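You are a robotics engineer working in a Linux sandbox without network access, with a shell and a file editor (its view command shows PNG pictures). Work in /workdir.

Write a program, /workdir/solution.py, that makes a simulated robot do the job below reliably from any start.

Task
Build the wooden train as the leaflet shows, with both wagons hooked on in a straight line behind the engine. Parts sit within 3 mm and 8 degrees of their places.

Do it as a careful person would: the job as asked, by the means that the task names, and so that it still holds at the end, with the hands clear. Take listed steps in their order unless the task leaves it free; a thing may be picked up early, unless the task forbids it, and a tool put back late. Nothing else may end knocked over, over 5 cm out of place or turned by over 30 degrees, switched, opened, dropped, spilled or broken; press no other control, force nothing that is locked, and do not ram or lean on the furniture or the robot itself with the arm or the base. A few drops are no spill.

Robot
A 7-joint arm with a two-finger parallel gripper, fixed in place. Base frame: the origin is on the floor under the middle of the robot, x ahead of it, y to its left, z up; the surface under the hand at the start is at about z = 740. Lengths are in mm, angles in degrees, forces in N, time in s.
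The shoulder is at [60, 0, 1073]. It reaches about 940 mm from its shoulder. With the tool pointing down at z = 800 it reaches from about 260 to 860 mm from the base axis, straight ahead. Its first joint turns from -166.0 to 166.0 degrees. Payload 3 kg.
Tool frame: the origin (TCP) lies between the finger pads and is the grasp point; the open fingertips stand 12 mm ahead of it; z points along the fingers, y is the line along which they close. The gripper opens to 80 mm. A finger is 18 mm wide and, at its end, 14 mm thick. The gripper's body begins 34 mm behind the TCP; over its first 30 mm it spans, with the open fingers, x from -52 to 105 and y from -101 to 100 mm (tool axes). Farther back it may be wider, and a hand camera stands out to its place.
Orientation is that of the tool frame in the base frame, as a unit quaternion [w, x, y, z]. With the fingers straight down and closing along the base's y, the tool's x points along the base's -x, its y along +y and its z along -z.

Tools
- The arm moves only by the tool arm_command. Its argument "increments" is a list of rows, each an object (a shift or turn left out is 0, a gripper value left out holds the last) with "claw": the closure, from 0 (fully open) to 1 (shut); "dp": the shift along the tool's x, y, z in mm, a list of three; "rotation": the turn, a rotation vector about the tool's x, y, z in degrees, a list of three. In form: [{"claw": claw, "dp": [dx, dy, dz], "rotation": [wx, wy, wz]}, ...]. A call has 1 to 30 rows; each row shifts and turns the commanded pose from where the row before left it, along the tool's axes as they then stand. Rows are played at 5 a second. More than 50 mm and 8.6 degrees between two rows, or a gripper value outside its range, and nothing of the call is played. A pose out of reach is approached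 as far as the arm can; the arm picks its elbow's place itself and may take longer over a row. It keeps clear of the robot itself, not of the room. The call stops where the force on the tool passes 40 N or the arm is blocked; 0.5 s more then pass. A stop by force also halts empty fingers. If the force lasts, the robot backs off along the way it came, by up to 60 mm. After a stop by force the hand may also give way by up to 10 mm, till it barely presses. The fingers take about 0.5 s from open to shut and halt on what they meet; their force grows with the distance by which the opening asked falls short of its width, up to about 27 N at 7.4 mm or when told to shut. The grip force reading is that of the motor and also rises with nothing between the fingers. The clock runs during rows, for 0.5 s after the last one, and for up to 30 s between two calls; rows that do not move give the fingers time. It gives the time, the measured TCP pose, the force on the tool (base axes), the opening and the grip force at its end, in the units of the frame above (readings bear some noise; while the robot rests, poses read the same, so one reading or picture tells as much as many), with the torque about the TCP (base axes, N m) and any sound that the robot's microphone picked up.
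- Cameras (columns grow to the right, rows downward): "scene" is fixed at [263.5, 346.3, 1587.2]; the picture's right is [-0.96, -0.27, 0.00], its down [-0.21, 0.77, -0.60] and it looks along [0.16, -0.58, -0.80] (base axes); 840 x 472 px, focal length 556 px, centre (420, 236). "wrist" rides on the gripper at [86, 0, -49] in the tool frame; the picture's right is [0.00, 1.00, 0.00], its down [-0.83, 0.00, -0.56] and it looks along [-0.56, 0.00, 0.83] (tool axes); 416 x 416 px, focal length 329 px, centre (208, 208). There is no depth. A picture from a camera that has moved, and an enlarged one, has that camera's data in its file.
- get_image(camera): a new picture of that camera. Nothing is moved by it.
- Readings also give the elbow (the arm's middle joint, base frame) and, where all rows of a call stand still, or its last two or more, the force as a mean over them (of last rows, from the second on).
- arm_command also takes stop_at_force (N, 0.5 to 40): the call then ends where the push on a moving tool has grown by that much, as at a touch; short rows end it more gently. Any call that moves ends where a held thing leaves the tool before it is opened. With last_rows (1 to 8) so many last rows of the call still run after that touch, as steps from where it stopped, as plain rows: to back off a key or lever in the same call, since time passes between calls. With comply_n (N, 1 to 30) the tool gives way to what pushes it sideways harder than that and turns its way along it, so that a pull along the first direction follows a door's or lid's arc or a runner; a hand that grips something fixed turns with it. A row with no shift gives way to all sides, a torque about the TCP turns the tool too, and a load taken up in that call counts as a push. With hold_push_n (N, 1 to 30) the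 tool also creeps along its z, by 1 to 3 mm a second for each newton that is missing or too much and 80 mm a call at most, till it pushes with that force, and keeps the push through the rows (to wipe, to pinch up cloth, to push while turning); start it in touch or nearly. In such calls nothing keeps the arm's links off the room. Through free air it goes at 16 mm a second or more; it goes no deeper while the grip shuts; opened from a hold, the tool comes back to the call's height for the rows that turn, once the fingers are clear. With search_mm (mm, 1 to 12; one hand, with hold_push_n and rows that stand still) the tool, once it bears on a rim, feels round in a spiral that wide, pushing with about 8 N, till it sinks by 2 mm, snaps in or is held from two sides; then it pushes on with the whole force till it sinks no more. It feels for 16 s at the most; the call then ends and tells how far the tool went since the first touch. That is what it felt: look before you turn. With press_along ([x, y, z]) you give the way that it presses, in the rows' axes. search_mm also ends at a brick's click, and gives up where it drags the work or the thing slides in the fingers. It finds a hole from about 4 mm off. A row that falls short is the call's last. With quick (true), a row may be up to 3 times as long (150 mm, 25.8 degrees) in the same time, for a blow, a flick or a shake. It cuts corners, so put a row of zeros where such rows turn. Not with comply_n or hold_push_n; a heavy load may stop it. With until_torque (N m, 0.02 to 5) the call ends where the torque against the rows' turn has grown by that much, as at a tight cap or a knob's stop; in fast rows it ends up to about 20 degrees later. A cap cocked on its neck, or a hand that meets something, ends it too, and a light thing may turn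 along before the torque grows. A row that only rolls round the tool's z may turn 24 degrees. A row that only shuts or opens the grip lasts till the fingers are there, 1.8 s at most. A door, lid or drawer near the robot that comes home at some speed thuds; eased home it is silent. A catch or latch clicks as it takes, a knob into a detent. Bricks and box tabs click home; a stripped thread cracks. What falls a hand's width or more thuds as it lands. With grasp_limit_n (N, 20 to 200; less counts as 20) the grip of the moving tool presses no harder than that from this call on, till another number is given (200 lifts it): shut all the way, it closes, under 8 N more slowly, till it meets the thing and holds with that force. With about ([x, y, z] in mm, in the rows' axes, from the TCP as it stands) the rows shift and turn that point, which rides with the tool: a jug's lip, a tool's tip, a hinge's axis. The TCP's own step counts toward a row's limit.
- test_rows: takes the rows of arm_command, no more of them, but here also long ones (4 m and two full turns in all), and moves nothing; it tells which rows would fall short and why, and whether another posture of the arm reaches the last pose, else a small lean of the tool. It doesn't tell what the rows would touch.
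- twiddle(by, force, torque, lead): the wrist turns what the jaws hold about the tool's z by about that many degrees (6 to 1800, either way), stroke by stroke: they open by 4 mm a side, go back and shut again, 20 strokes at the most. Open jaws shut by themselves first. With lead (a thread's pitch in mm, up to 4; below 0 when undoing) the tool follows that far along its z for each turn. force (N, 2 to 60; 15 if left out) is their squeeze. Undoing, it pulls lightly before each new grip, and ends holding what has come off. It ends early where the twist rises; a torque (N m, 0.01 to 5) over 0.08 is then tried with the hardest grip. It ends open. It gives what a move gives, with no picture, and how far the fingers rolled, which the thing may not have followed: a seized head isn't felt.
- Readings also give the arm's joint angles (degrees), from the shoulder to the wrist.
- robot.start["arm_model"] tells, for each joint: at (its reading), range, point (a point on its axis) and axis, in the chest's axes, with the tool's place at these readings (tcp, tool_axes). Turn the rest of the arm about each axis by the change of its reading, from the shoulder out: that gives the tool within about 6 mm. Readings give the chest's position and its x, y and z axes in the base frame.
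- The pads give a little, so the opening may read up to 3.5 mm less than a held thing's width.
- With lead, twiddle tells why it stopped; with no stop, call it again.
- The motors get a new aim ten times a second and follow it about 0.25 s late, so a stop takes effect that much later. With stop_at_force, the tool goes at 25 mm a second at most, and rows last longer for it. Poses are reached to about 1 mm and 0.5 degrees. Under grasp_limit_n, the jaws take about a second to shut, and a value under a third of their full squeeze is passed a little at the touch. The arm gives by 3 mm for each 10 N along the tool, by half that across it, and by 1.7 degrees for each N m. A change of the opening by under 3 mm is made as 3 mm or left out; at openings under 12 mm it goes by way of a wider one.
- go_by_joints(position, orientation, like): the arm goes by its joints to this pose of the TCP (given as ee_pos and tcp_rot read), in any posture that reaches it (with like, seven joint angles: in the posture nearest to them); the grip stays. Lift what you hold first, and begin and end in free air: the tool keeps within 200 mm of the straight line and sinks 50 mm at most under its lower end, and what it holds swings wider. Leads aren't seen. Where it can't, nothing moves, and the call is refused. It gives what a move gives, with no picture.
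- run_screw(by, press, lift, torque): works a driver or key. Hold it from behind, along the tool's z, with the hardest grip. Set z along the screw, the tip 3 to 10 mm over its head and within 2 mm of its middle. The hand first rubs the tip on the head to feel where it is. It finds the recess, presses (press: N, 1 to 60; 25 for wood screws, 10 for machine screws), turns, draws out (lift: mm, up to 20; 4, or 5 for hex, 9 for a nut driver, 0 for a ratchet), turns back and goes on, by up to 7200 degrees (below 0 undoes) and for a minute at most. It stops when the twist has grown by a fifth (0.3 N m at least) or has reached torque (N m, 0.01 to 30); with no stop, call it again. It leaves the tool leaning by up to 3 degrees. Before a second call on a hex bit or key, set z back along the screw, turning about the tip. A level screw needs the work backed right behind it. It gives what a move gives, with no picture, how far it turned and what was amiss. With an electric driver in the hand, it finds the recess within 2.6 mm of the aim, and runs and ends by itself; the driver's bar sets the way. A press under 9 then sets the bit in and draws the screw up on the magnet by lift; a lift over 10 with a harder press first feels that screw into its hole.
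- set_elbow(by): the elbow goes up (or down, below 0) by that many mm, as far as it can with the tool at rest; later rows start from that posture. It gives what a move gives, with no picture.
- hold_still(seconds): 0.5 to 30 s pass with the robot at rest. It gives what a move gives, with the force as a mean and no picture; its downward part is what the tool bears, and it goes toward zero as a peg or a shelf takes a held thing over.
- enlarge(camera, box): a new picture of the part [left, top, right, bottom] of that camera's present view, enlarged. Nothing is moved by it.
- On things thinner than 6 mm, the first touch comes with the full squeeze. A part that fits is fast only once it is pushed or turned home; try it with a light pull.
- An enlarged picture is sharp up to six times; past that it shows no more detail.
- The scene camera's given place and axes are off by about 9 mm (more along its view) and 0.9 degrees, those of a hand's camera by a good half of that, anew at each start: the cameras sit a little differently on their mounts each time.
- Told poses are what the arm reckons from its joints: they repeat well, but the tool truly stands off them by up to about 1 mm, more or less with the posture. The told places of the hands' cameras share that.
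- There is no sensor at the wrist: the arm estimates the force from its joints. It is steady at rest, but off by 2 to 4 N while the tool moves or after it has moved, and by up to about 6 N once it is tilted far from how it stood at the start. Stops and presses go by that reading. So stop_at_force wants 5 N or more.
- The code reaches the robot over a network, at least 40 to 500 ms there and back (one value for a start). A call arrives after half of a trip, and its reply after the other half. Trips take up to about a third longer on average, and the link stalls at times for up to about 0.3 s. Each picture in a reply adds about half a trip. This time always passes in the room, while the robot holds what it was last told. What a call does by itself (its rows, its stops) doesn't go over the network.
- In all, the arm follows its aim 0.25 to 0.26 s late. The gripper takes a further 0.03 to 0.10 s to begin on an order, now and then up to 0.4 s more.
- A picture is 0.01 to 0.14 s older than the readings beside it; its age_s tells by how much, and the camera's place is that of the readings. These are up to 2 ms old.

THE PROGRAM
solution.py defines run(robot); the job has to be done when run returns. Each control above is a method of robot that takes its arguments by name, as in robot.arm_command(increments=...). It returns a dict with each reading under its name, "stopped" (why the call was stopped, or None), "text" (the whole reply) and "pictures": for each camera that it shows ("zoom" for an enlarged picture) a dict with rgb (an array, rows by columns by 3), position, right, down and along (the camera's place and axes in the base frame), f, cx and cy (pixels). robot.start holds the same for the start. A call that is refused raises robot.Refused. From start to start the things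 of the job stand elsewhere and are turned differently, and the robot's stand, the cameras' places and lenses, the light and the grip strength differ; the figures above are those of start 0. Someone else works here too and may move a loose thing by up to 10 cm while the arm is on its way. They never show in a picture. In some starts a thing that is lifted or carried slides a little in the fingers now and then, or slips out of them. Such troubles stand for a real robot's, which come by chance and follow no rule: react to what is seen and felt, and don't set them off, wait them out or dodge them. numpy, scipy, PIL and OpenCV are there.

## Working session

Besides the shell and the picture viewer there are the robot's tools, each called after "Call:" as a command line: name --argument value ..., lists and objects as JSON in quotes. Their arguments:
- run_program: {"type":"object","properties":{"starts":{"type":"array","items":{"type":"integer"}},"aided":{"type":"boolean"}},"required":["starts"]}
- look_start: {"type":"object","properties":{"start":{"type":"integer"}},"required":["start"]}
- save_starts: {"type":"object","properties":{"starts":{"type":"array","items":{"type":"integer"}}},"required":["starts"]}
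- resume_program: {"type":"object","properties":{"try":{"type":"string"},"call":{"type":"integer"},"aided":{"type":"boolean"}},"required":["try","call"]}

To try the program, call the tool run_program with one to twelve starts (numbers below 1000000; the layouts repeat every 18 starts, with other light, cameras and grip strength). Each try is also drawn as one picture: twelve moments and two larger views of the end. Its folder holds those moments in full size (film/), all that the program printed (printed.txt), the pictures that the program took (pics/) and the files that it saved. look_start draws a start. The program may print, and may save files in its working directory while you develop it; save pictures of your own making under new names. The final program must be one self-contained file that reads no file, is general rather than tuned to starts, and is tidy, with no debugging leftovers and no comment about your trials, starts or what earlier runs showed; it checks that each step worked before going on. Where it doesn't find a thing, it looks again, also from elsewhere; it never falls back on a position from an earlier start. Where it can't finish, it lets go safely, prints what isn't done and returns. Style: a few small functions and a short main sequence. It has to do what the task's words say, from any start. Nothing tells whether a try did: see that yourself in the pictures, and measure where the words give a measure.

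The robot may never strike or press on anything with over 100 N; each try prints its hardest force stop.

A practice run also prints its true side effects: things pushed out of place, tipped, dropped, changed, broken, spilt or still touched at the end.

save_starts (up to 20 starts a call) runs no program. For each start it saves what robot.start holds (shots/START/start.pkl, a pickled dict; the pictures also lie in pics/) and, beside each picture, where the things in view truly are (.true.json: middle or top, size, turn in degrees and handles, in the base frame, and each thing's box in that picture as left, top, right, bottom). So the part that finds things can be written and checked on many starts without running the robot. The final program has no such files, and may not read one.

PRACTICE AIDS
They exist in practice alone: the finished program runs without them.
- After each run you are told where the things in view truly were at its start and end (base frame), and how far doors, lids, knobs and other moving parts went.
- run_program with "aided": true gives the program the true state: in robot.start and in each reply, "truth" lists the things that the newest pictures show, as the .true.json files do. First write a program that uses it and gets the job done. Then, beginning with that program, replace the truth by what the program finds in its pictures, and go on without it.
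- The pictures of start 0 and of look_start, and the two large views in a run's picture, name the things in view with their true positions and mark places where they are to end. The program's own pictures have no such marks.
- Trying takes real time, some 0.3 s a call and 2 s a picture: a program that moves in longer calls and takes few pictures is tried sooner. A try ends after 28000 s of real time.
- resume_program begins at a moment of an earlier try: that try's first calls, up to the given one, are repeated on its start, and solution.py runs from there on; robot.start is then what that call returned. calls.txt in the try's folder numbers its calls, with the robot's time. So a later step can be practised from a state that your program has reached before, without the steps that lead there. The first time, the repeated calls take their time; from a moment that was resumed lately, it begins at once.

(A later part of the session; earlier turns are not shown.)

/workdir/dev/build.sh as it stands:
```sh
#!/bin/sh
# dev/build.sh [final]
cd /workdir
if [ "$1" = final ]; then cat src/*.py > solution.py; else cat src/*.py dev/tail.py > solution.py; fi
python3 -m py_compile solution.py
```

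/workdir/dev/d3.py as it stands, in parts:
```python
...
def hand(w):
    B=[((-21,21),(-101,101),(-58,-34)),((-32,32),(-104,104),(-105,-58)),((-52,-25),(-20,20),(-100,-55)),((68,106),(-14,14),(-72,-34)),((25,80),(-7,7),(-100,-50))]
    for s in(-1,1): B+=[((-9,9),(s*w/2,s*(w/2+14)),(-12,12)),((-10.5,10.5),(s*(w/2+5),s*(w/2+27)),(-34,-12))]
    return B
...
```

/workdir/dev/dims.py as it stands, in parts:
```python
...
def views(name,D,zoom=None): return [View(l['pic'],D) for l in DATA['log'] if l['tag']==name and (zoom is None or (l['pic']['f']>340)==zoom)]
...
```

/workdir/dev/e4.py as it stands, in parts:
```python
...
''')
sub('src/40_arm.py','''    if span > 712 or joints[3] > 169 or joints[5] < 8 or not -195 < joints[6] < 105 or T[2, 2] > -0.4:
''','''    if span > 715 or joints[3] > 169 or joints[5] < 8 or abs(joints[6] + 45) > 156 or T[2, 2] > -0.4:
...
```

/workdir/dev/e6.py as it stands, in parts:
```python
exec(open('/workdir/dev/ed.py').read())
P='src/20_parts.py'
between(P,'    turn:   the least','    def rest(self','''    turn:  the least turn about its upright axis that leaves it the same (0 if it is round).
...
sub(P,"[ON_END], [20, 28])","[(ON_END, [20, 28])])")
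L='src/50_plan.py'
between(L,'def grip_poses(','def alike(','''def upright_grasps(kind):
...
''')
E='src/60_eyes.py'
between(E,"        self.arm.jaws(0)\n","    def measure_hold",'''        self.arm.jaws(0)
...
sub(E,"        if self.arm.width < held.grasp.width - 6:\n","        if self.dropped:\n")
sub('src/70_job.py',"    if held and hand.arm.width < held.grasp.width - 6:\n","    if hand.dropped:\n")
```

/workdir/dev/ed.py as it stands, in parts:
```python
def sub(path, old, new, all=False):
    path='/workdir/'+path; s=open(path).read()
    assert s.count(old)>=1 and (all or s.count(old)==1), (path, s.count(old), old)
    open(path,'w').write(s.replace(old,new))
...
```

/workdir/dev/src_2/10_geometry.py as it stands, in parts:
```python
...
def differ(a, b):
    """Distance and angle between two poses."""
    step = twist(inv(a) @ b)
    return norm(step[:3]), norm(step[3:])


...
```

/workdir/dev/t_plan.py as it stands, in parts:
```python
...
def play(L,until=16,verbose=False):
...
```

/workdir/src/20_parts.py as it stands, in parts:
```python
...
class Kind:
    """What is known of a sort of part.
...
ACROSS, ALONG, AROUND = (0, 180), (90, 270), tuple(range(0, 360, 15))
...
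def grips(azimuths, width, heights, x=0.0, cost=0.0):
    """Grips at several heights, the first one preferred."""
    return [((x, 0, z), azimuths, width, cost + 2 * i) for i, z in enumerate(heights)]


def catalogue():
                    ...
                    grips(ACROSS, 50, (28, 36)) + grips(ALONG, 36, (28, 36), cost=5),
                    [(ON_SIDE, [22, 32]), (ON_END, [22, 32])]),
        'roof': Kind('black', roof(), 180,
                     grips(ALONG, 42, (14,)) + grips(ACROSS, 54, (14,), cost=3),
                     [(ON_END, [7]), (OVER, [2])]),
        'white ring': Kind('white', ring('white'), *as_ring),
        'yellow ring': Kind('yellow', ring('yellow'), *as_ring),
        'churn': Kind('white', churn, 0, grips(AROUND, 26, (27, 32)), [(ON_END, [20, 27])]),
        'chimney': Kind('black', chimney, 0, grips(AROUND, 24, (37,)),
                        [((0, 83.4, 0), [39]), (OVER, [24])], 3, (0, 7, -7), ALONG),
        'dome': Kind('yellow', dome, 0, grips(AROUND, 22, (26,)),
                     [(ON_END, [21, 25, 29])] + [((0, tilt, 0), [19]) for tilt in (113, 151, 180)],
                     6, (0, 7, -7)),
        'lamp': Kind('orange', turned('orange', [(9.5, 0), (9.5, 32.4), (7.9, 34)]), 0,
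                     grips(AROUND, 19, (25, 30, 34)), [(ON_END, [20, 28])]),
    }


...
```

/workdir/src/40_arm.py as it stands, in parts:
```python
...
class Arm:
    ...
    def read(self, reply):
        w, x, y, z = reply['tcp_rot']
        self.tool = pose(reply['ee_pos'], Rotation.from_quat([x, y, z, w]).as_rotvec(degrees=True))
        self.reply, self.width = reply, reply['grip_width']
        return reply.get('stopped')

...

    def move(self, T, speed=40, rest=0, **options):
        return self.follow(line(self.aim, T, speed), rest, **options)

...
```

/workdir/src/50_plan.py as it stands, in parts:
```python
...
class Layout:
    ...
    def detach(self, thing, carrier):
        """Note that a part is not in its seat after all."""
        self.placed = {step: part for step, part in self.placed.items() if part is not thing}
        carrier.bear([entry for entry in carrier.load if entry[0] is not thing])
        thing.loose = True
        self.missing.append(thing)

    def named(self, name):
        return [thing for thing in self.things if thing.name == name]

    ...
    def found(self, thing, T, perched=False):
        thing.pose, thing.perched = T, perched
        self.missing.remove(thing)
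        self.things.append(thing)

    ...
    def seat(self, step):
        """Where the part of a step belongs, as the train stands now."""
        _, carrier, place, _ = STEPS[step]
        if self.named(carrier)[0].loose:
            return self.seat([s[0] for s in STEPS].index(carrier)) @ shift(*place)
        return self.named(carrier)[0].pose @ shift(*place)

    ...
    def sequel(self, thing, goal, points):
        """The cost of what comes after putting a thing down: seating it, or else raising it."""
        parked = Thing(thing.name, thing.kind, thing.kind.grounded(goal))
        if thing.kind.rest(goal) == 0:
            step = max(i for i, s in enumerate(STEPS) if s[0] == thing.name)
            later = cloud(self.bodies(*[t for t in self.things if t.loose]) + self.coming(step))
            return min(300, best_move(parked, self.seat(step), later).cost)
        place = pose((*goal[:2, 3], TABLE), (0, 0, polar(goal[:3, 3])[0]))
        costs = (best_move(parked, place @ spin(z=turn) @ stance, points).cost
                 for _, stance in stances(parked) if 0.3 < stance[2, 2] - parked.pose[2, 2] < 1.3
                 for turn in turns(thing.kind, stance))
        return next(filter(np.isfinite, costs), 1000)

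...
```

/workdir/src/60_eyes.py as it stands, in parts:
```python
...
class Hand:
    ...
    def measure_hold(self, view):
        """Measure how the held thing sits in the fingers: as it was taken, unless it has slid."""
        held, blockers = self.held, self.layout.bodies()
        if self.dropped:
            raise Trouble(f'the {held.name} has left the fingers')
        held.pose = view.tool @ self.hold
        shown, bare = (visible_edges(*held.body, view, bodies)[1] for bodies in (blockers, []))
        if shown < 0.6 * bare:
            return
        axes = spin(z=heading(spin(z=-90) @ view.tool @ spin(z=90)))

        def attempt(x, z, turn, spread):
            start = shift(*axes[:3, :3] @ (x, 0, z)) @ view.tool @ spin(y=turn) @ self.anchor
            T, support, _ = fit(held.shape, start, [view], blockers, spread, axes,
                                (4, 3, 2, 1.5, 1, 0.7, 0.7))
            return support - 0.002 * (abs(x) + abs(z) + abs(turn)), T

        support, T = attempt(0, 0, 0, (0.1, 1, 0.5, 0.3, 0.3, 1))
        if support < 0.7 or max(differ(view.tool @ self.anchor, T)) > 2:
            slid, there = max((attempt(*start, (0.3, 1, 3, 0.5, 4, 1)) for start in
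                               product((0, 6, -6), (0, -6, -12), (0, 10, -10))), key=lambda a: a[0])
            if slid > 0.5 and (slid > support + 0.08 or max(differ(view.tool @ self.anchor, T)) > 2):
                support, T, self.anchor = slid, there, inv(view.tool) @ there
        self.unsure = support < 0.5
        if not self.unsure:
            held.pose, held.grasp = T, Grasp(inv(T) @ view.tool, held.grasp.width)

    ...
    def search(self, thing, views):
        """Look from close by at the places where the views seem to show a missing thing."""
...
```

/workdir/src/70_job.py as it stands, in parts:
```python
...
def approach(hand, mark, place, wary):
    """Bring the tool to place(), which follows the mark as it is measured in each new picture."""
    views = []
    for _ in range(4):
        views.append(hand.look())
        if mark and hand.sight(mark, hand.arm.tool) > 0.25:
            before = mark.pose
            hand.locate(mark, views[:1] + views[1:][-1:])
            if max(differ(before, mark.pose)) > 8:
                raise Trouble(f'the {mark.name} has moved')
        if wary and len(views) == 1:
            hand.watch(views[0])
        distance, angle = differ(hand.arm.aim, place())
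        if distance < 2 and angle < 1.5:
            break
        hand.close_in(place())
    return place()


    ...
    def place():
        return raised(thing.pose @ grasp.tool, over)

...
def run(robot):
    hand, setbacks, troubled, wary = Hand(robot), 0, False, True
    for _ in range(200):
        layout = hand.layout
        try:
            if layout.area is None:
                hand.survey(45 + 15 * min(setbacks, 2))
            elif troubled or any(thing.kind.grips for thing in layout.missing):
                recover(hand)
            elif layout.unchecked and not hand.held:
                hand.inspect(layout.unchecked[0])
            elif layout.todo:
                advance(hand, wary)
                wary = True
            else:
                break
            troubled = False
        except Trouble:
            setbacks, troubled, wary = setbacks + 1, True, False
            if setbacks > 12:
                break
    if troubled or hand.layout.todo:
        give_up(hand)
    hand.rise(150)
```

View /workdir/dev/a.png

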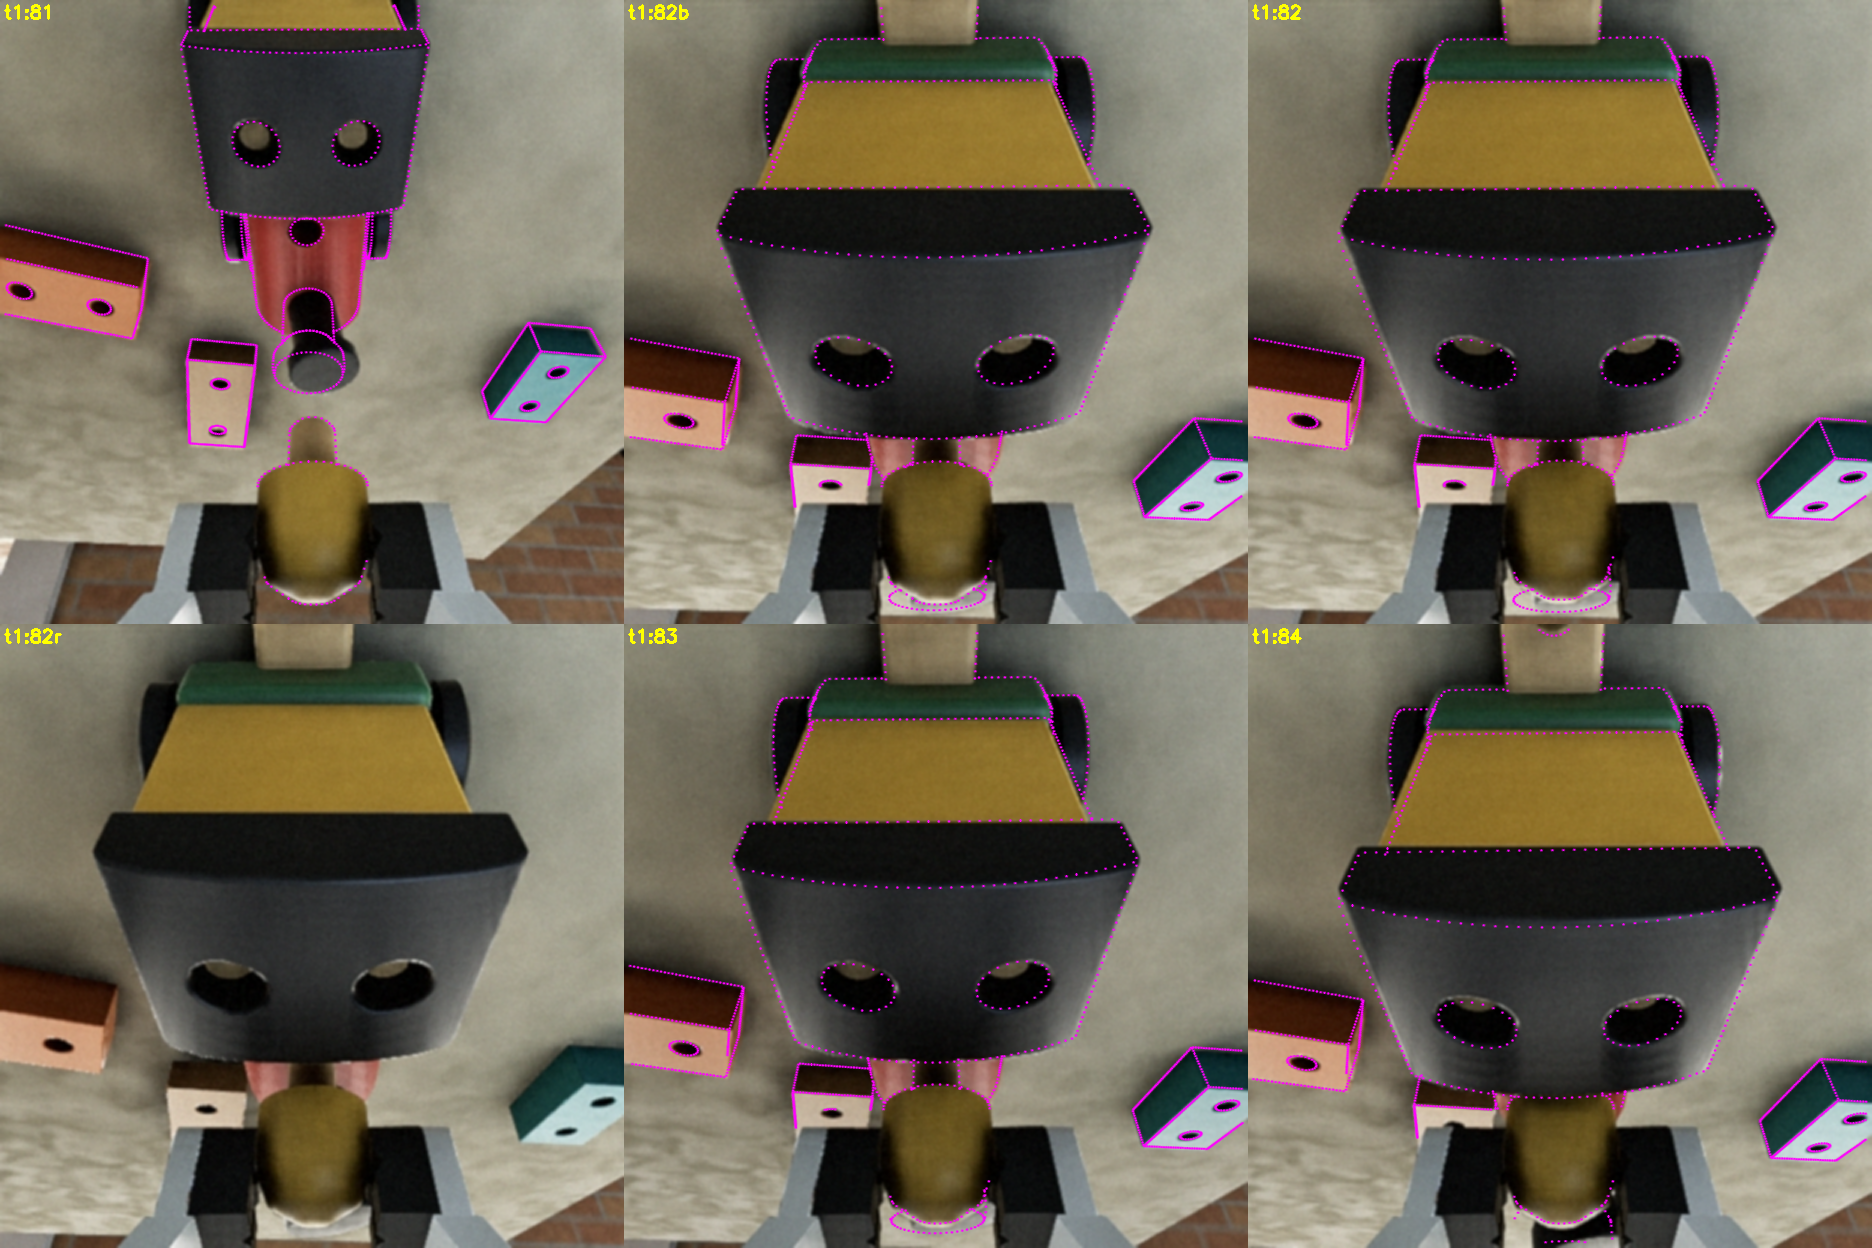

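```bash
cd /workdir && cat > dev/t_slid.py <<'E'
import glob,re,sys
for f in sorted(glob.glob('/workdir/runs/0[4-9]*/log.txt')):
    L=open(f).read().split('\n'); name=None; first=None
    for i,l in enumerate(L):
        if ' MOVE ' in l: name=' '.join(l.split()[4:6]); first=None
        m=re.search(r'hold v(\d+).*sh ([\d.]+)',l)
        if m:
            sh=float(m[2]); first=first or sh
            if 'SLID' in l:
                nx=next((x for x in L[i:] if 'descend' in x),'')
                print(f[14:-8],name,'v'+m[1],f'{sh/first:.2f}',re.search(r'SLID (.*?\]) sup (\S+)',l).groups(),re.search(r'descend \S+ (TOUCH \S+)?',nx)[1] if nx else '')
E
python3 dev/t_slid.py | sed 's/, /,/g' | awk '{print}' | grep -v " 1.00 " | grep -v " 0.9[0-9] " | tail -40; python3 dev/t_slid.py | wc -l
```

```text
053_start13 boiler seat v31 0.72 ('[-1.0,0.1,0.9,0.1,-0.7,-0.0]','0.96/0.68') None
053_start13 cab seat v38 0.85 ('[-0.8,-0.2,0.5,0.1,-1.2,0.3]','0.96/0.59') None
053_start13 yellow ring v125 1.07 ('[0.3,-0.2,-3.9,0.1,-2.9,0.1]','0.89/0.75') None
053_start15 boiler seat v24 0.89 ('[-1.2,-0.0,0.9,-0.0,-0.8,0.1]','0.94/0.50') None
054_start1 chimney seat v85 0.84 ('[1.3,0.0,-0.3,0.2,-2.6,0.0]','0.70/0.57') None
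054_start16 chimney seat v94 1.03 ('[0.6,1.8,1.0,1.8,-1.7,-0.0]','0.65/0.50') None
054_start17 dome seat v77 0.76 ('[-0.1,-0.3,-2.4,-0.0,15.9,0.6]','0.74/0.62') None
055_start1 dome seat v67 0.84 ('[0.5,-0.2,0.5,0.0,-1.5,-0.0]','0.76/0.65') TOUCH 3.3
055_start1 dome seat v111 1.07 ('[0.6,0.1,0.2,0.6,-2.1,0.2]','0.75/0.65') None
055_start1 dome seat v114 1.17 ('[-3.6,-0.1,2.3,0.7,1.8,-0.6]','0.94/0.61') None
057_start1 cab seat v39 0.77 ('[-1.3,-0.6,0.4,-0.5,0.5,1.4]','0.94/0.61') None
057_start16 dome seat v131 0.62 ('[2.4,-0.1,0.8,-0.2,-0.1,-0.2]','0.82/0.66') TOUCH 18.3
057_start16 dome seat v225 0.68 ('[-1.7,0.0,-1.0,0.0,6.4,0.0]','0.94/0.69') None
057_start8 dome PARK v157 1.01 ('[0.4,0.5,-0.1,2.1,-0.1,-0.1]','0.99/0.97') TOUCH 3.0
058_start1 dome seat v82 0.78 ('[3.2,-0.3,-1.2,-0.0,-1.0,-0.1]','0.91/0.63') TOUCH 17.1
058_start1 dome seat v182 0.78 ('[3.4,0.2,-1.0,0.6,-2.5,0.4]','0.77/0.57') TOUCH 16.9
058_start1 dome seat v186 1.04 ('[-2.5,-0.3,-0.4,-0.3,0.1,0.3]','0.97/0.49') TOUCH 3.0
058_start8 dome seat v75 0.85 ('[4.0,0.1,-1.4,0.5,-4.3,0.6]','0.88/0.70') TOUCH 15.4
120
```

```bash
cd /workdir && cp -r src dev/src_3 && cat > /tmp/e.py <<'E'
exec(open('/workdir/dev/ed.py').read())
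sub('src/20_parts.py',"""Kind('black', chimney, 0, grips(AROUND, 24, (37,)),
""","""Kind('black', chimney, 0, grips(AROUND, 24, (37, 48)),
""")
sub('src/50_plan.py',"""        return next(filter(np.isfinite, costs), 1000)""","""        return 300 + next(filter(np.isfinite, costs), 700)""")
sub('src/60_eyes.py',"""        if shown < 0.6 * bare:
""","""        if shown < (0.6 if held.shape.radius > 30 else 0.9) * bare:
""")
sub('src/70_job.py',"""        distance, angle = differ(hand.arm.aim, place())
""","""        hand.arm.catch_up(views[-1].tool)
        distance, angle = differ(hand.arm.aim, place())
""")
sub('src/40_arm.py',"""    def move(self, T, speed=40""","""    def catch_up(self, T):
        \"\"\"Reckon from the pose T at which the tool rests, if that is not where it was sent.\"\"\"
        if differ(self.aim, T)[0] > 1.6:
            self.aim, self.adrift = T, True

    def move(self, T, speed=40""")
sub('src/70_job.py',"setbacks > 12","setbacks > 30")
E
python3 /tmp/e.py; cat dev/ed.py dev/t_plan.py dev/t_throw.py; grep -h "close \[" runs/05[3-8]*/log.txt | sed 's/.*err //' | python3 -c "
import sys,numpy as np
a=np.array([eval(l) for l in sys.stdin]); d=np.linalg.norm(a[:,:3],axis=1); print(len(d),np.percentile(d,[50,80,90,95,99]))"
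```

```text
def sub(path, old, new, all=False):
    path='/workdir/'+path; s=open(path).read()
    assert s.count(old)>=1 and (all or s.count(old)==1), (path, s.count(old), old)
    open(path,'w').write(s.replace(old,new))
def between(path, a, b, new):
    path='/workdir/'+path; s=open(path).read()
    i=s.index(a); j=s.index(b,i+1) if b else len(s)
    open(path,'w').write(s[:i]+new+s[j:])
exec(open('/workdir/dev/load.py').read())
LEAF=leaflet()
def make(n):
    L=Layout(); K=L.kinds
    F=pickle.load(open(f'dev/found{n}.pkl','rb'))
    truth=json.load(open(f'shots/{n}/pics/000_scene.true.json'))['things']
    L.things=[Thing(NAMES[t['name']],K[NAMES[t['name']]],true_pose(t)) for t in truth if t['name'] in NAMES]+[Thing('lamp',K['lamp'],F[-1]),Thing('spare plank',K['spare plank'],F[-11])]
    L.area=ConvexHull(np.vstack([cloud([t.body for t in L.things])[:,:2],apply(F[0],[(0,-210,0),(0,210,0)])[:,:2]]))
    L.fixtures.append((LEAF,F[0])); L.missing=[]
    return L
def lean(T): return np.degrees(np.arccos(np.clip(-T[2,2],-1,1)))
def play(L,until=16,verbose=False):
    out=[]
    try:
      for it in range(30 if not verbose else 6):
        if not L.todo or L.todo[0]>=until: break
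        m,final=L.next_move(); t=m.thing; a,b=lean(m.start@m.grasp.tool),lean(m.goal@m.grasp.tool)
        if not final: out.append(f'{"PARK" if m.grasp.width else "PUSH"} {t.name} {m.cost:.0f} t{a:.0f}/{b:.0f} r{t.kind.rest(m.goal)} l{180-lean(m.goal):.0f}')
        elif m.cost>35 or max(a,b)>1 or verbose: out.append(f'{t.name} {m.cost:.0f} t{a:.0f}/{b:.0f}')
        t.pose=t.kind.grounded(m.goal)
        if final:
            c=L.named(STEPS[L.todo[0]][1])[0]; L.attach(L.todo[0],t,c)
    except Trouble as e: out.append(f'TROUBLE {e}')
    return out
if __name__=='__main__':
  for n in map(int,sys.argv[1:]):
    t0=time.time(); L=make(n); out=play(L)
    print(n,len(L.placed),' | '.join(out),f'{time.time()-t0:.0f}s',flush=True)
# t_throw.py seed count : throw the dome/chimney from the boiler till it meets something
__name__='x'; exec(open('/workdir/dev/t_plan.py').read())
ims=[]; seed=int(sys.argv[1]); LAY=[0,1,2,3,4,5,6,7,9,10,11,12]; CACHE={}; KK=catalogue(); catalogue=lambda:KK
only=eval(os.environ.get('ONLY','None'))
for k in range(int(sys.argv[2])):
    if only and k not in only: continue
    rng=np.random.default_rng([seed,k]); n=LAY[k%12]; name=('dome','chimney')[k//12%2]; rest=1
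    step=[s[0] for s in STEPS].index(name); L=make(n); play(L,step); t0=time.time()
    t=L.named(name)[0]; tree=cKDTree(cloud(L.bodies(t))); c=L.seat(step)[:2,3]
    while True:
        a=rng.uniform(0,2*np.pi); d=np.array([np.cos(a),np.sin(a)]); yaw=rng.uniform(0,360); far=rng.uniform(40,330); gap=rng.uniform(1.5,9); last=None
        for r in np.arange(20,far,2.):
            p=c+r*d; T=pose((*p,740),(0,0,yaw))@shift(*-apply(t.kind.rests[rest],t.shape.centre)[:2])@t.kind.rests[rest]
            free=tree.query(apply(T,t.shape.skin))[0].min()>gap
            if free: last=T
            elif last is not None: break
        if last is not None and L.outside(last[None,:2,3])[0]<20: break
    t.pose=last; p=last[:2,3]
    im=draw_layout(L); cv2.circle(im,(int(350-(p[1]-L.area.points.mean(0)[1])*.6),int(300-(p[0]-L.area.points.mean(0)[0])*.6)),22,(255,0,255)); cv2.putText(im,str(k),(60,130),0,1,(0,0,0),2)
    out=play(L,step+1,True)
    print(k,n,name,round(polar(p)[1]),'OK ' if step in L.placed else 'BAD',' | '.join(out[:6]),f'{time.time()-t0:.0f}s',flush=True)
    if step not in L.placed: ims.append(im[100:500,50:650])
if ims: montage(ims,min(3,len(ims)),f'dev/f{seed}{os.environ.get("MODE","")}.png')
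1046 [0.57445626 0.88317609 1.2328828  1.87073599 4.50349291]
```

```bash
cd /workdir && python3 - <<'E'
exec(open('/workdir/dev/ed.py').read())
sub('dev/t_throw.py',"""play(L,step); t0=time.time()
""","""play(L,5); t0=time.time()
    t=L.placed[step]; L.detach(t,L.named('engine')[0]); L.found(t,L.seat(step))
""")
E
dev/build.sh; (timeout 560 python3 dev/t_throw.py 11 24 > /tmp/a1.txt 2>&1 &) ; timeout 560 python3 dev/t_throw.py 12 24 > /tmp/a2.txt 2>&1; sleep 5; cut -c1-200 /tmp/a1.txt /tmp/a2.txt
```

```text
0 0 dome 646 BAD TROUBLE no way to move the dome 3s
1 1 dome 522 OK  PARK dome 149 t0/0 r1 l90 | PARK dome 54 t24/63 r0 l3 | dome 35 t0/0 18s
2 2 dome 647 OK  PARK teal block 26 t0/0 r0 l0 | PARK dome 59 t21/21 r1 l90 | PARK dome 58 t24/63 r0 l3 | dome 35 t0/0 19s
3 3 dome 665 OK  PARK dome 91 t12/12 r1 l90 | PARK dome 51 t24/63 r0 l3 | dome 35 t0/0 11s
4 4 dome 556 OK  PARK dome 57 t15/15 r1 l90 | PARK dome 53 t24/63 r0 l3 | dome 35 t0/0 13s
5 5 dome 508 OK  PARK yellow ring 3 t0/0 r0 l0 | PARK dome 65 t24/63 r0 l3 | dome 35 t0/0 5s
6 6 dome 728 OK  PARK dome 149 t21/21 r1 l90 | PARK dome 57 t24/63 r0 l3 | dome 35 t0/0 24s
7 7 dome 494 OK  PARK dome 46 t12/12 r1 l90 | PARK dome 59 t24/63 r0 l3 | dome 35 t0/0 9s
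8 9 dome 621 OK  PARK dome 48 t3/3 r1 l90 | PARK dome 52 t24/63 r0 l3 | dome 35 t0/0 11s
9 10 dome 393 OK  PARK dome 47 t0/0 r1 l90 | PARK dome 77 t24/63 r0 l3 | dome 35 t0/0 9s
10 11 dome 439 OK  PARK dome 128 t0/0 r1 l90 | PARK dome 50 t24/63 r0 l3 | dome 36 t0/0 27s
11 12 dome 462 OK  PARK dome 46 t15/15 r1 l90 | PARK dome 64 t24/60 r0 l6 | dome 35 t0/0 9s
12 0 chimney 448 OK  PARK white ring 0 t0/0 r0 l0 | PARK churn 0 t0/0 r0 l0 | PARK chimney 197 t20/20 r1 l83 | PARK chimney 53 t47/36 r0 l0 | chimney 56 t45/45 24s
13 1 chimney 338 OK  PARK chimney 54 t20/63 r0 l0 | chimney 57 t45/45 7s
14 2 chimney 470 OK  PARK chimney 57 t13/13 r1 l83 | PARK chimney 43 t50/33 r0 l0 | chimney 56 t45/45 12s
15 3 chimney 637 OK  PARK chimney 109 t0/0 r1 l83 | PARK chimney 47 t20/63 r0 l0 | chimney 57 t45/45 15s
16 4 chimney 484 OK  PARK chimney 48 t8/8 r1 l83 | PARK chimney 45 t47/36 r0 l0 | chimney 57 t45/45 12s
17 5 chimney 343 OK  PARK chimney 45 t47/36 r0 l0 | chimney 57 t45/45 6s
18 6 chimney 667 OK  PARK chimney 60 t13/13 r1 l83 | PARK chimney 46 t47/36 r0 l0 | chimney 44 t0/0 9s
19 7 chimney 719 OK  PARK chimney 124 t0/0 r1 l83 | PARK chimney 51 t47/36 r0 l0 | chimney 60 t45/45 20s
20 9 chimney 698 OK  PARK chimney 129 t0/0 r1 l83 | PARK chimney 50 t47/36 r0 l0 | chimney 74 t45/45 21s
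0 0 dome 397 OK  PARK dome 47 t45/45 r1 l90 | PARK dome 50 t24/63 r0 l3 | dome 37 t0/0 10s
1 1 dome 359 OK  PARK teal block 11 t0/0 r0 l0 | PARK dome 47 t39/39 r1 l90 | PARK dome 55 t24/63 r0 l3 | dome 37 t0/0 10s
2 2 dome 515 OK  PARK orange block 27 t12/12 r0 l0 | PARK dome 173 t42/42 r1 l90 | PARK dome 62 t24/63 r0 l3 | dome 43 t0/0 26s
3 3 dome 599 OK  PARK teal block 0 t0/0 r0 l0 | PARK dome 56 t24/63 r0 l3 | dome 35 t0/0 4s
4 4 dome 339 OK  PARK dome 58 t24/63 r0 l3 | dome 35 t0/0 5s
5 5 dome 491 OK  PARK churn 0 t0/0 r0 l0 | PARK dome 47 t12/12 r1 l90 | PARK dome 54 t24/63 r0 l3 | dome 35 t0/0 11s
6 6 dome 685 OK  PARK dome 93 t21/63 r0 l6 | dome 35 t0/0 3s
7 7 dome 584 OK  PARK dome 232 t20/20 r1 l90 | PARK dome 50 t24/63 r0 l3 | dome 35 t0/0 23s
8 9 dome 816 OK  PARK dome 69 t21/63 r0 l6 | dome 35 t0/0 3s
9 10 dome 443 OK  PARK teal block 44 t0/0 r0 l0 | PARK churn 2 t0/0 r0 l0 | PARK dome 56 t6/6 r1 l90 | PARK dome 50 t24/63 r0 l3 | dome 37 t0/0 14s
10 11 dome 359 OK  PARK plank 33 t12/12 r0 l0 | PARK dome 61 t0/0 r1 l90 | PARK dome 51 t24/63 r0 l3 | dome 63 t12/12 13s
11 12 dome 672 OK  PARK white ring 1 t0/0 r0 l0 | PARK dome 57 t24/63 r0 l3 | dome 35 t0/0 6s
12 0 chimney 534 OK  PARK chimney 84 t23/60 r0 l0 | chimney 56 t45/45 10s
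13 1 chimney 568 OK  PARK chimney 87 t44/37 r0 l1 | chimney 57 t45/45 6s
14 2 chimney 471 OK  PARK orange block 21 t12/12 r0 l0 | PARK chimney 58 t50/33 r0 l0 | chimney 56 t45/45 9s
15 3 chimney 482 OK  PARK chimney 61 t8/8 r1 l83 | PARK chimney 47 t20/63 r0 l0 | chimney 57 t45/45 11s
16 4 chimney 659 OK  PARK chimney 136 t0/0 r1 l83 | PARK chimney 45 t47/36 r0 l0 | chimney 57 t45/45 16s
17 5 chimney 422 OK  PARK chimney 55 t23/60 r0 l0 | chimney 57 t45/45 8s
18 6 chimney 724 OK  PARK chimney 158 t20/20 r1 l83 | PARK chimney 46 t47/36 r0 l0 | chimney 44 t0/0 16s
19 7 chimney 576 OK  PARK chimney 115 t19/19 r1 l83 | PARK chimney 51 t47/36 r0 l0 | chimney 60 t45/45 17s
20 9 chimney 816 OK  PARK teal block 1 t0/0 r0 l0 | PARK chimney 109 t44/38 r0 l2 | chimney 74 t45/45 9s
21 10 chimney 591 OK  PARK chimney 65 t13/13 r1 l83 | PARK chimney 52 t20/63 r0 l0 | chimney 57 t45/45 16s
22 11 chimney 639 OK  PARK chimney 104 t0/0 r1 l83 | PARK chimney 44 t50/33 r0 l0 | chimney 57 t45/45 15s
23 12 chimney 778 OK  PARK chimney 44 t11/11 r1 l83 | PARK chimney 49 t47/36 r0 l0 | chimney 76 t45/45 13s
```

```bash
cd /workdir && sed -i 's/grips(AROUND, 24, (37, 48))/grips(AROUND, 24, (37, 49.5))/' src/20_parts.py && dev/build.sh && ONLY="[0,12,13,19]" timeout 300 python3 dev/t_throw.py 11 24 | cut -c1-200
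```

```text
0 0 dome 646 BAD TROUBLE no way to move the dome 3s
12 0 chimney 448 OK  PARK white ring 0 t0/0 r0 l0 | PARK churn 0 t0/0 r0 l0 | PARK chimney 197 t20/20 r1 l83 | PARK chimney 53 t47/36 r0 l0 | chimney 51 t12/12 22s
13 1 chimney 338 OK  PARK chimney 54 t20/63 r0 l0 | chimney 22 t0/0 1s
19 7 chimney 719 OK  PARK chimney 124 t0/0 r1 l83 | PARK chimney 51 t47/36 r0 l0 | chimney 22 t0/0 13s
```

View /workdir/dev/f11.png

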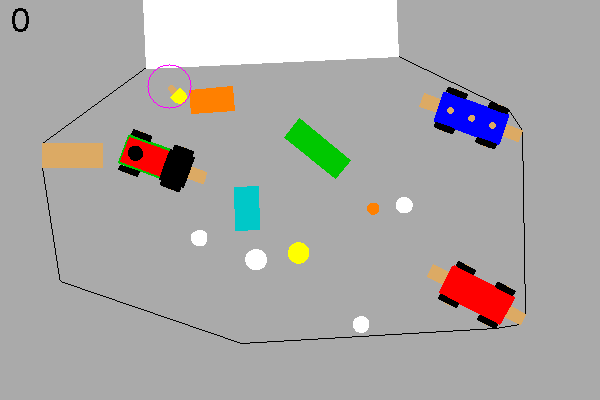

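Call:
run_program --starts '[58,59,60,61]'

```text
start 58: the program ran to its end; ended at 1554 s after 868 calls; force stops 0; side effects: none; picture: runs/059_start58/film.png
truly, at the start (base frame, mm): toy engine middle [546.0, -157.0, 787.0], turned -89.0 degrees; red boiler block middle [407.0, -57.0, 760.0], turned 87.0 degrees; black chimney middle [692.0, -136.0, 762.0], turned -150.0 degrees; yellow steam dome middle [411.0, -144.0, 757.0], turned 105.0 degrees; yellow cab block middle [624.0, -167.0, 762.0], turned -30.0 degrees; black cab roof middle [499.0, -2.0, 748.0], turned -90.0 degrees; goods wagon middle [583.0, -577.0, 788.0], turned -90.0 degrees; orange long block middle [479.0, -248.0, 751.0], turned 83.0 degrees; white round block middle [748.0, -556.0, 751.0], turned -36.0 degrees; teal long block middle [629.0, -349.0, 751.0], turned 4.0 degrees; yellow round block middle [649.0, -259.0, 751.0], turned -146.0 degrees; green plank middle [336.0, 99.0, 746.0], turned 77.0 degrees; milk wagon middle [483.0, -575.0, 767.0], turned -72.0 degrees; toy milk churn middle [422.0, -284.0, 763.0], turned -169.0 degrees; toy milk churn middle [448.0, -439.0, 763.0], turned -94.0 degrees; toy milk churn middle [508.0, -325.0, 763.0], turned -49.0 degrees
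truly, at the end (base frame, mm): toy engine middle [546.0, -157.0, 787.0], turned -89.0 degrees; red boiler block middle [394.0, -52.0, 760.0], turned 171.0 degrees; black chimney middle [692.0, -136.0, 762.0], turned -150.0 degrees; yellow steam dome middle [411.0, -144.0, 757.0], turned 105.0 degrees; yellow cab block middle [624.0, -167.0, 762.0], turned -30.0 degrees; black cab roof middle [499.0, -2.0, 748.0], turned -90.0 degrees; goods wagon middle [583.0, -577.0, 788.0], turned -90.0 degrees; orange long block middle [479.0, -248.0, 751.0], turned 83.0 degrees; white round block middle [748.0, -556.0, 751.0], turned -36.0 degrees; teal long block middle [629.0, -349.0, 751.0], turned 4.0 degrees; yellow round block middle [649.0, -259.0, 751.0], turned -146.0 degrees; green plank middle [336.0, 99.0, 746.0], turned 77.0 degrees; milk wagon middle [483.0, -575.0, 767.0], turned -72.0 degrees; toy milk churn middle [422.0, -284.0, 763.0], turned -169.0 degrees; toy milk churn middle [448.0, -439.0, 763.0], turned -94.0 degrees; toy milk churn middle [508.0, -325.0, 763.0], turned -49.0 degrees
Not done: boiler, cab, roof, chimney, dome, goods wagon, orange block, white ring, yellow ring, teal block, plank, milk wagon, churn, churn, churn, lamp
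done 0 real 1427 cpu 73 ['0:something is in the way', '0:something is in the way', '0:something is in the way', '0:something is in the way', '0:something is in the way', '0:something is in the way', '0:something is in the way', '0:something is in the way']

start 59: the program ran to its end; ended at 723 s after 439 calls; force stops 0; side effects: none; picture: runs/059_start59/film.png
truly, at the start (base frame, mm): toy engine middle [506.0, -8.0, 787.0], turned -84.0 degrees; red boiler block middle [363.0, 131.0, 760.0], turned 16.0 degrees; black chimney middle [384.0, 255.0, 762.0], turned -74.0 degrees; yellow steam dome middle [642.0, -18.0, 757.0], turned 1.0 degrees; yellow cab block middle [324.0, -83.0, 762.0], turned 178.0 degrees; black cab roof middle [499.0, 319.0, 748.0], turned 103.0 degrees; goods wagon middle [624.0, -454.0, 788.0], turned -89.0 degrees; orange long block middle [628.0, -214.0, 751.0], turned 166.0 degrees; white round block middle [560.0, -123.0, 751.0], turned -90.0 degrees; teal long block middle [340.0, -160.0, 751.0], turned -13.0 degrees; yellow round block middle [619.0, 43.0, 751.0], turned -123.0 degrees; green plank middle [355.0, 15.0, 746.0], turned -155.0 degrees; milk wagon middle [334.0, -455.0, 767.0], turned -64.0 degrees; toy milk churn middle [369.0, -310.0, 763.0], turned -27.0 degrees; toy milk churn middle [247.0, -86.0, 763.0], turned 173.0 degrees; toy milk churn middle [522.0, -258.0, 763.0], turned -103.0 degrees
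truly, at the end (base frame, mm): toy engine middle [506.0, -10.0, 787.0], turned -84.0 degrees; red boiler block middle [503.0, 24.0, 790.0], turned -83.0 degrees; black chimney middle [499.0, 40.0, 818.0], turned -112.0 degrees; yellow steam dome middle [504.0, 7.0, 813.0], turned 126.0 degrees; yellow cab block middle [509.0, -32.0, 792.0], turned 96.0 degrees; black cab roof middle [509.0, -33.0, 821.0], turned 96.0 degrees; goods wagon middle [520.0, -149.0, 788.0], turned -84.0 degrees; orange long block middle [519.0, -132.0, 781.0], turned -83.0 degrees; white round block middle [524.0, -186.0, 781.0], turned -85.0 degrees; teal long block middle [522.0, -168.0, 803.0], turned -84.0 degrees; yellow round block middle [516.0, -113.0, 803.0], turned -161.0 degrees; green plank middle [521.0, -150.0, 820.0], turned 96.0 degrees; milk wagon middle [537.0, -304.0, 767.0], turned -84.0 degrees; toy milk churn middle [532.0, -267.0, 793.0], turned -5.0 degrees; toy milk churn middle [541.0, -341.0, 793.0], turned 157.0 degrees; toy milk churn middle [536.0, -304.0, 793.0], turned -113.0 degrees
done 16 real 660 cpu 74 []

start 60: the program ran to its end; ended at 905 s after 482 calls; force stops 0; side effects: none; picture: runs/059_start60/film.png
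truly, at the start (base frame, mm): toy engine middle [273.0, 596.0, 787.0], turned -24.0 degrees; red boiler block middle [297.0, 826.0, 760.0], turned 71.0 degrees; black chimney middle [380.0, 462.0, 762.0], turned -3.0 degrees; yellow steam dome middle [477.0, 635.0, 757.0], turned 44.0 degrees; yellow cab block middle [98.0, 753.0, 762.0], turned -2.0 degrees; black cab roof middle [111.0, 608.0, 748.0], turned 55.0 degrees; goods wagon middle [641.0, 313.0, 788.0], turned -44.0 degrees; orange long block middle [351.0, 701.0, 751.0], turned 156.0 degrees; white round block middle [480.0, 116.0, 751.0], turned 176.0 degrees; teal long block middle [358.0, 397.0, 751.0], turned 145.0 degrees; yellow round block middle [439.0, 572.0, 751.0], turned -157.0 degrees; green plank middle [172.0, 484.0, 746.0], turned 37.0 degrees; milk wagon middle [580.0, 172.0, 767.0], turned -24.0 degrees; toy milk churn middle [486.0, 520.0, 763.0], turned 168.0 degrees; toy milk churn middle [409.0, 278.0, 763.0], turned -80.0 degrees; toy milk churn middle [234.0, 352.0, 763.0], turned 110.0 degrees
truly, at the end (base frame, mm): toy engine middle [273.0, 596.0, 787.0], turned -24.0 degrees; red boiler block middle [242.0, 610.0, 790.0], turned -23.0 degrees; black chimney middle [227.0, 618.0, 818.0], turned -35.0 degrees; yellow steam dome middle [258.0, 604.0, 813.0], turned 140.0 degrees; yellow cab block middle [294.0, 587.0, 792.0], turned -24.0 degrees; black cab roof middle [294.0, 587.0, 821.0], turned -24.0 degrees; goods wagon middle [401.0, 540.0, 788.0], turned -24.0 degrees; orange long block middle [385.0, 548.0, 781.0], turned 156.0 degrees; white round block middle [435.0, 525.0, 781.0], turned -134.0 degrees; teal long block middle [419.0, 532.0, 803.0], turned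 156.0 degrees; yellow round block middle [368.0, 555.0, 803.0], turned -134.0 degrees; green plank middle [403.0, 540.0, 820.0], turned -24.0 degrees; milk wagon middle [543.0, 477.0, 767.0], turned -24.0 degrees; toy milk churn middle [544.0, 476.0, 793.0], turned 171.0 degrees; toy milk churn middle [510.0, 492.0, 793.0], turned -73.0 degrees; toy milk churn middle [578.0, 462.0, 793.0], turned 85.0 degrees
done 16 real 805 cpu 88 ['chimney perched', '7:the white ring is not where it was']

start 61: the program ran to its end; ended at 1456 s after 710 calls; force stops 0; side effects: none; picture: runs/059_start61/film.png
truly, at the start (base frame, mm): toy engine middle [502.0, 416.0, 787.0], turned -33.0 degrees; red boiler block middle [272.0, 483.0, 760.0], turned 3.0 degrees; black chimney middle [262.0, 289.0, 762.0], turned 51.0 degrees; yellow steam dome middle [420.0, 682.0, 757.0], turned -56.0 degrees; yellow cab block middle [471.0, 303.0, 762.0], turned 106.0 degrees; black cab roof middle [310.0, 228.0, 748.0], turned -132.0 degrees; goods wagon middle [918.0, 123.0, 788.0], turned -53.0 degrees; orange long block middle [477.0, 186.0, 751.0], turned 105.0 degrees; white round block middle [615.0, 260.0, 751.0], turned 12.0 degrees; teal long block middle [570.0, 208.0, 751.0], turned -29.0 degrees; yellow round block middle [661.0, -126.0, 751.0], turned 162.0 degrees; green plank middle [156.0, 409.0, 746.0], turned 102.0 degrees; milk wagon middle [766.0, 12.0, 767.0], turned -35.0 degrees; toy milk churn middle [507.0, 67.0, 763.0], turned -70.0 degrees; toy milk churn middle [377.0, 290.0, 763.0], turned 95.0 degrees; toy milk churn middle [557.0, 131.0, 763.0], turned 110.0 degrees
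truly, at the end (base frame, mm): toy engine middle [499.0, 416.0, 787.0], turned -29.0 degrees; red boiler block middle [470.0, 432.0, 790.0], turned -28.0 degrees; black chimney middle [455.0, 438.0, 818.0], turned 91.0 degrees; yellow steam dome middle [484.0, 423.0, 813.0], turned -17.0 degrees; yellow cab block middle [520.0, 405.0, 792.0], turned 150.0 degrees; black cab roof middle [520.0, 405.0, 821.0], turned 151.0 degrees; goods wagon middle [622.0, 349.0, 788.0], turned -29.0 degrees; orange long block middle [607.0, 358.0, 781.0], turned 151.0 degrees; white round block middle [655.0, 331.0, 781.0], turned 73.0 degrees; teal long block middle [638.0, 340.0, 803.0], turned -29.0 degrees; yellow round block middle [591.0, 367.0, 803.0], turned -153.0 degrees; green plank middle [623.0, 349.0, 820.0], turned -29.0 degrees; milk wagon middle [757.0, 274.0, 767.0], turned -29.0 degrees; toy milk churn middle [757.0, 274.0, 793.0], turned -46.0 degrees; toy milk churn middle [789.0, 257.0, 793.0], turned 71.0 degrees; toy milk churn middle [725.0, 292.0, 793.0], turned 127.0 degrees
done 16 real 1257 cpu 167 ['chimney gone', 'chimney gone', 'dome gone']
```

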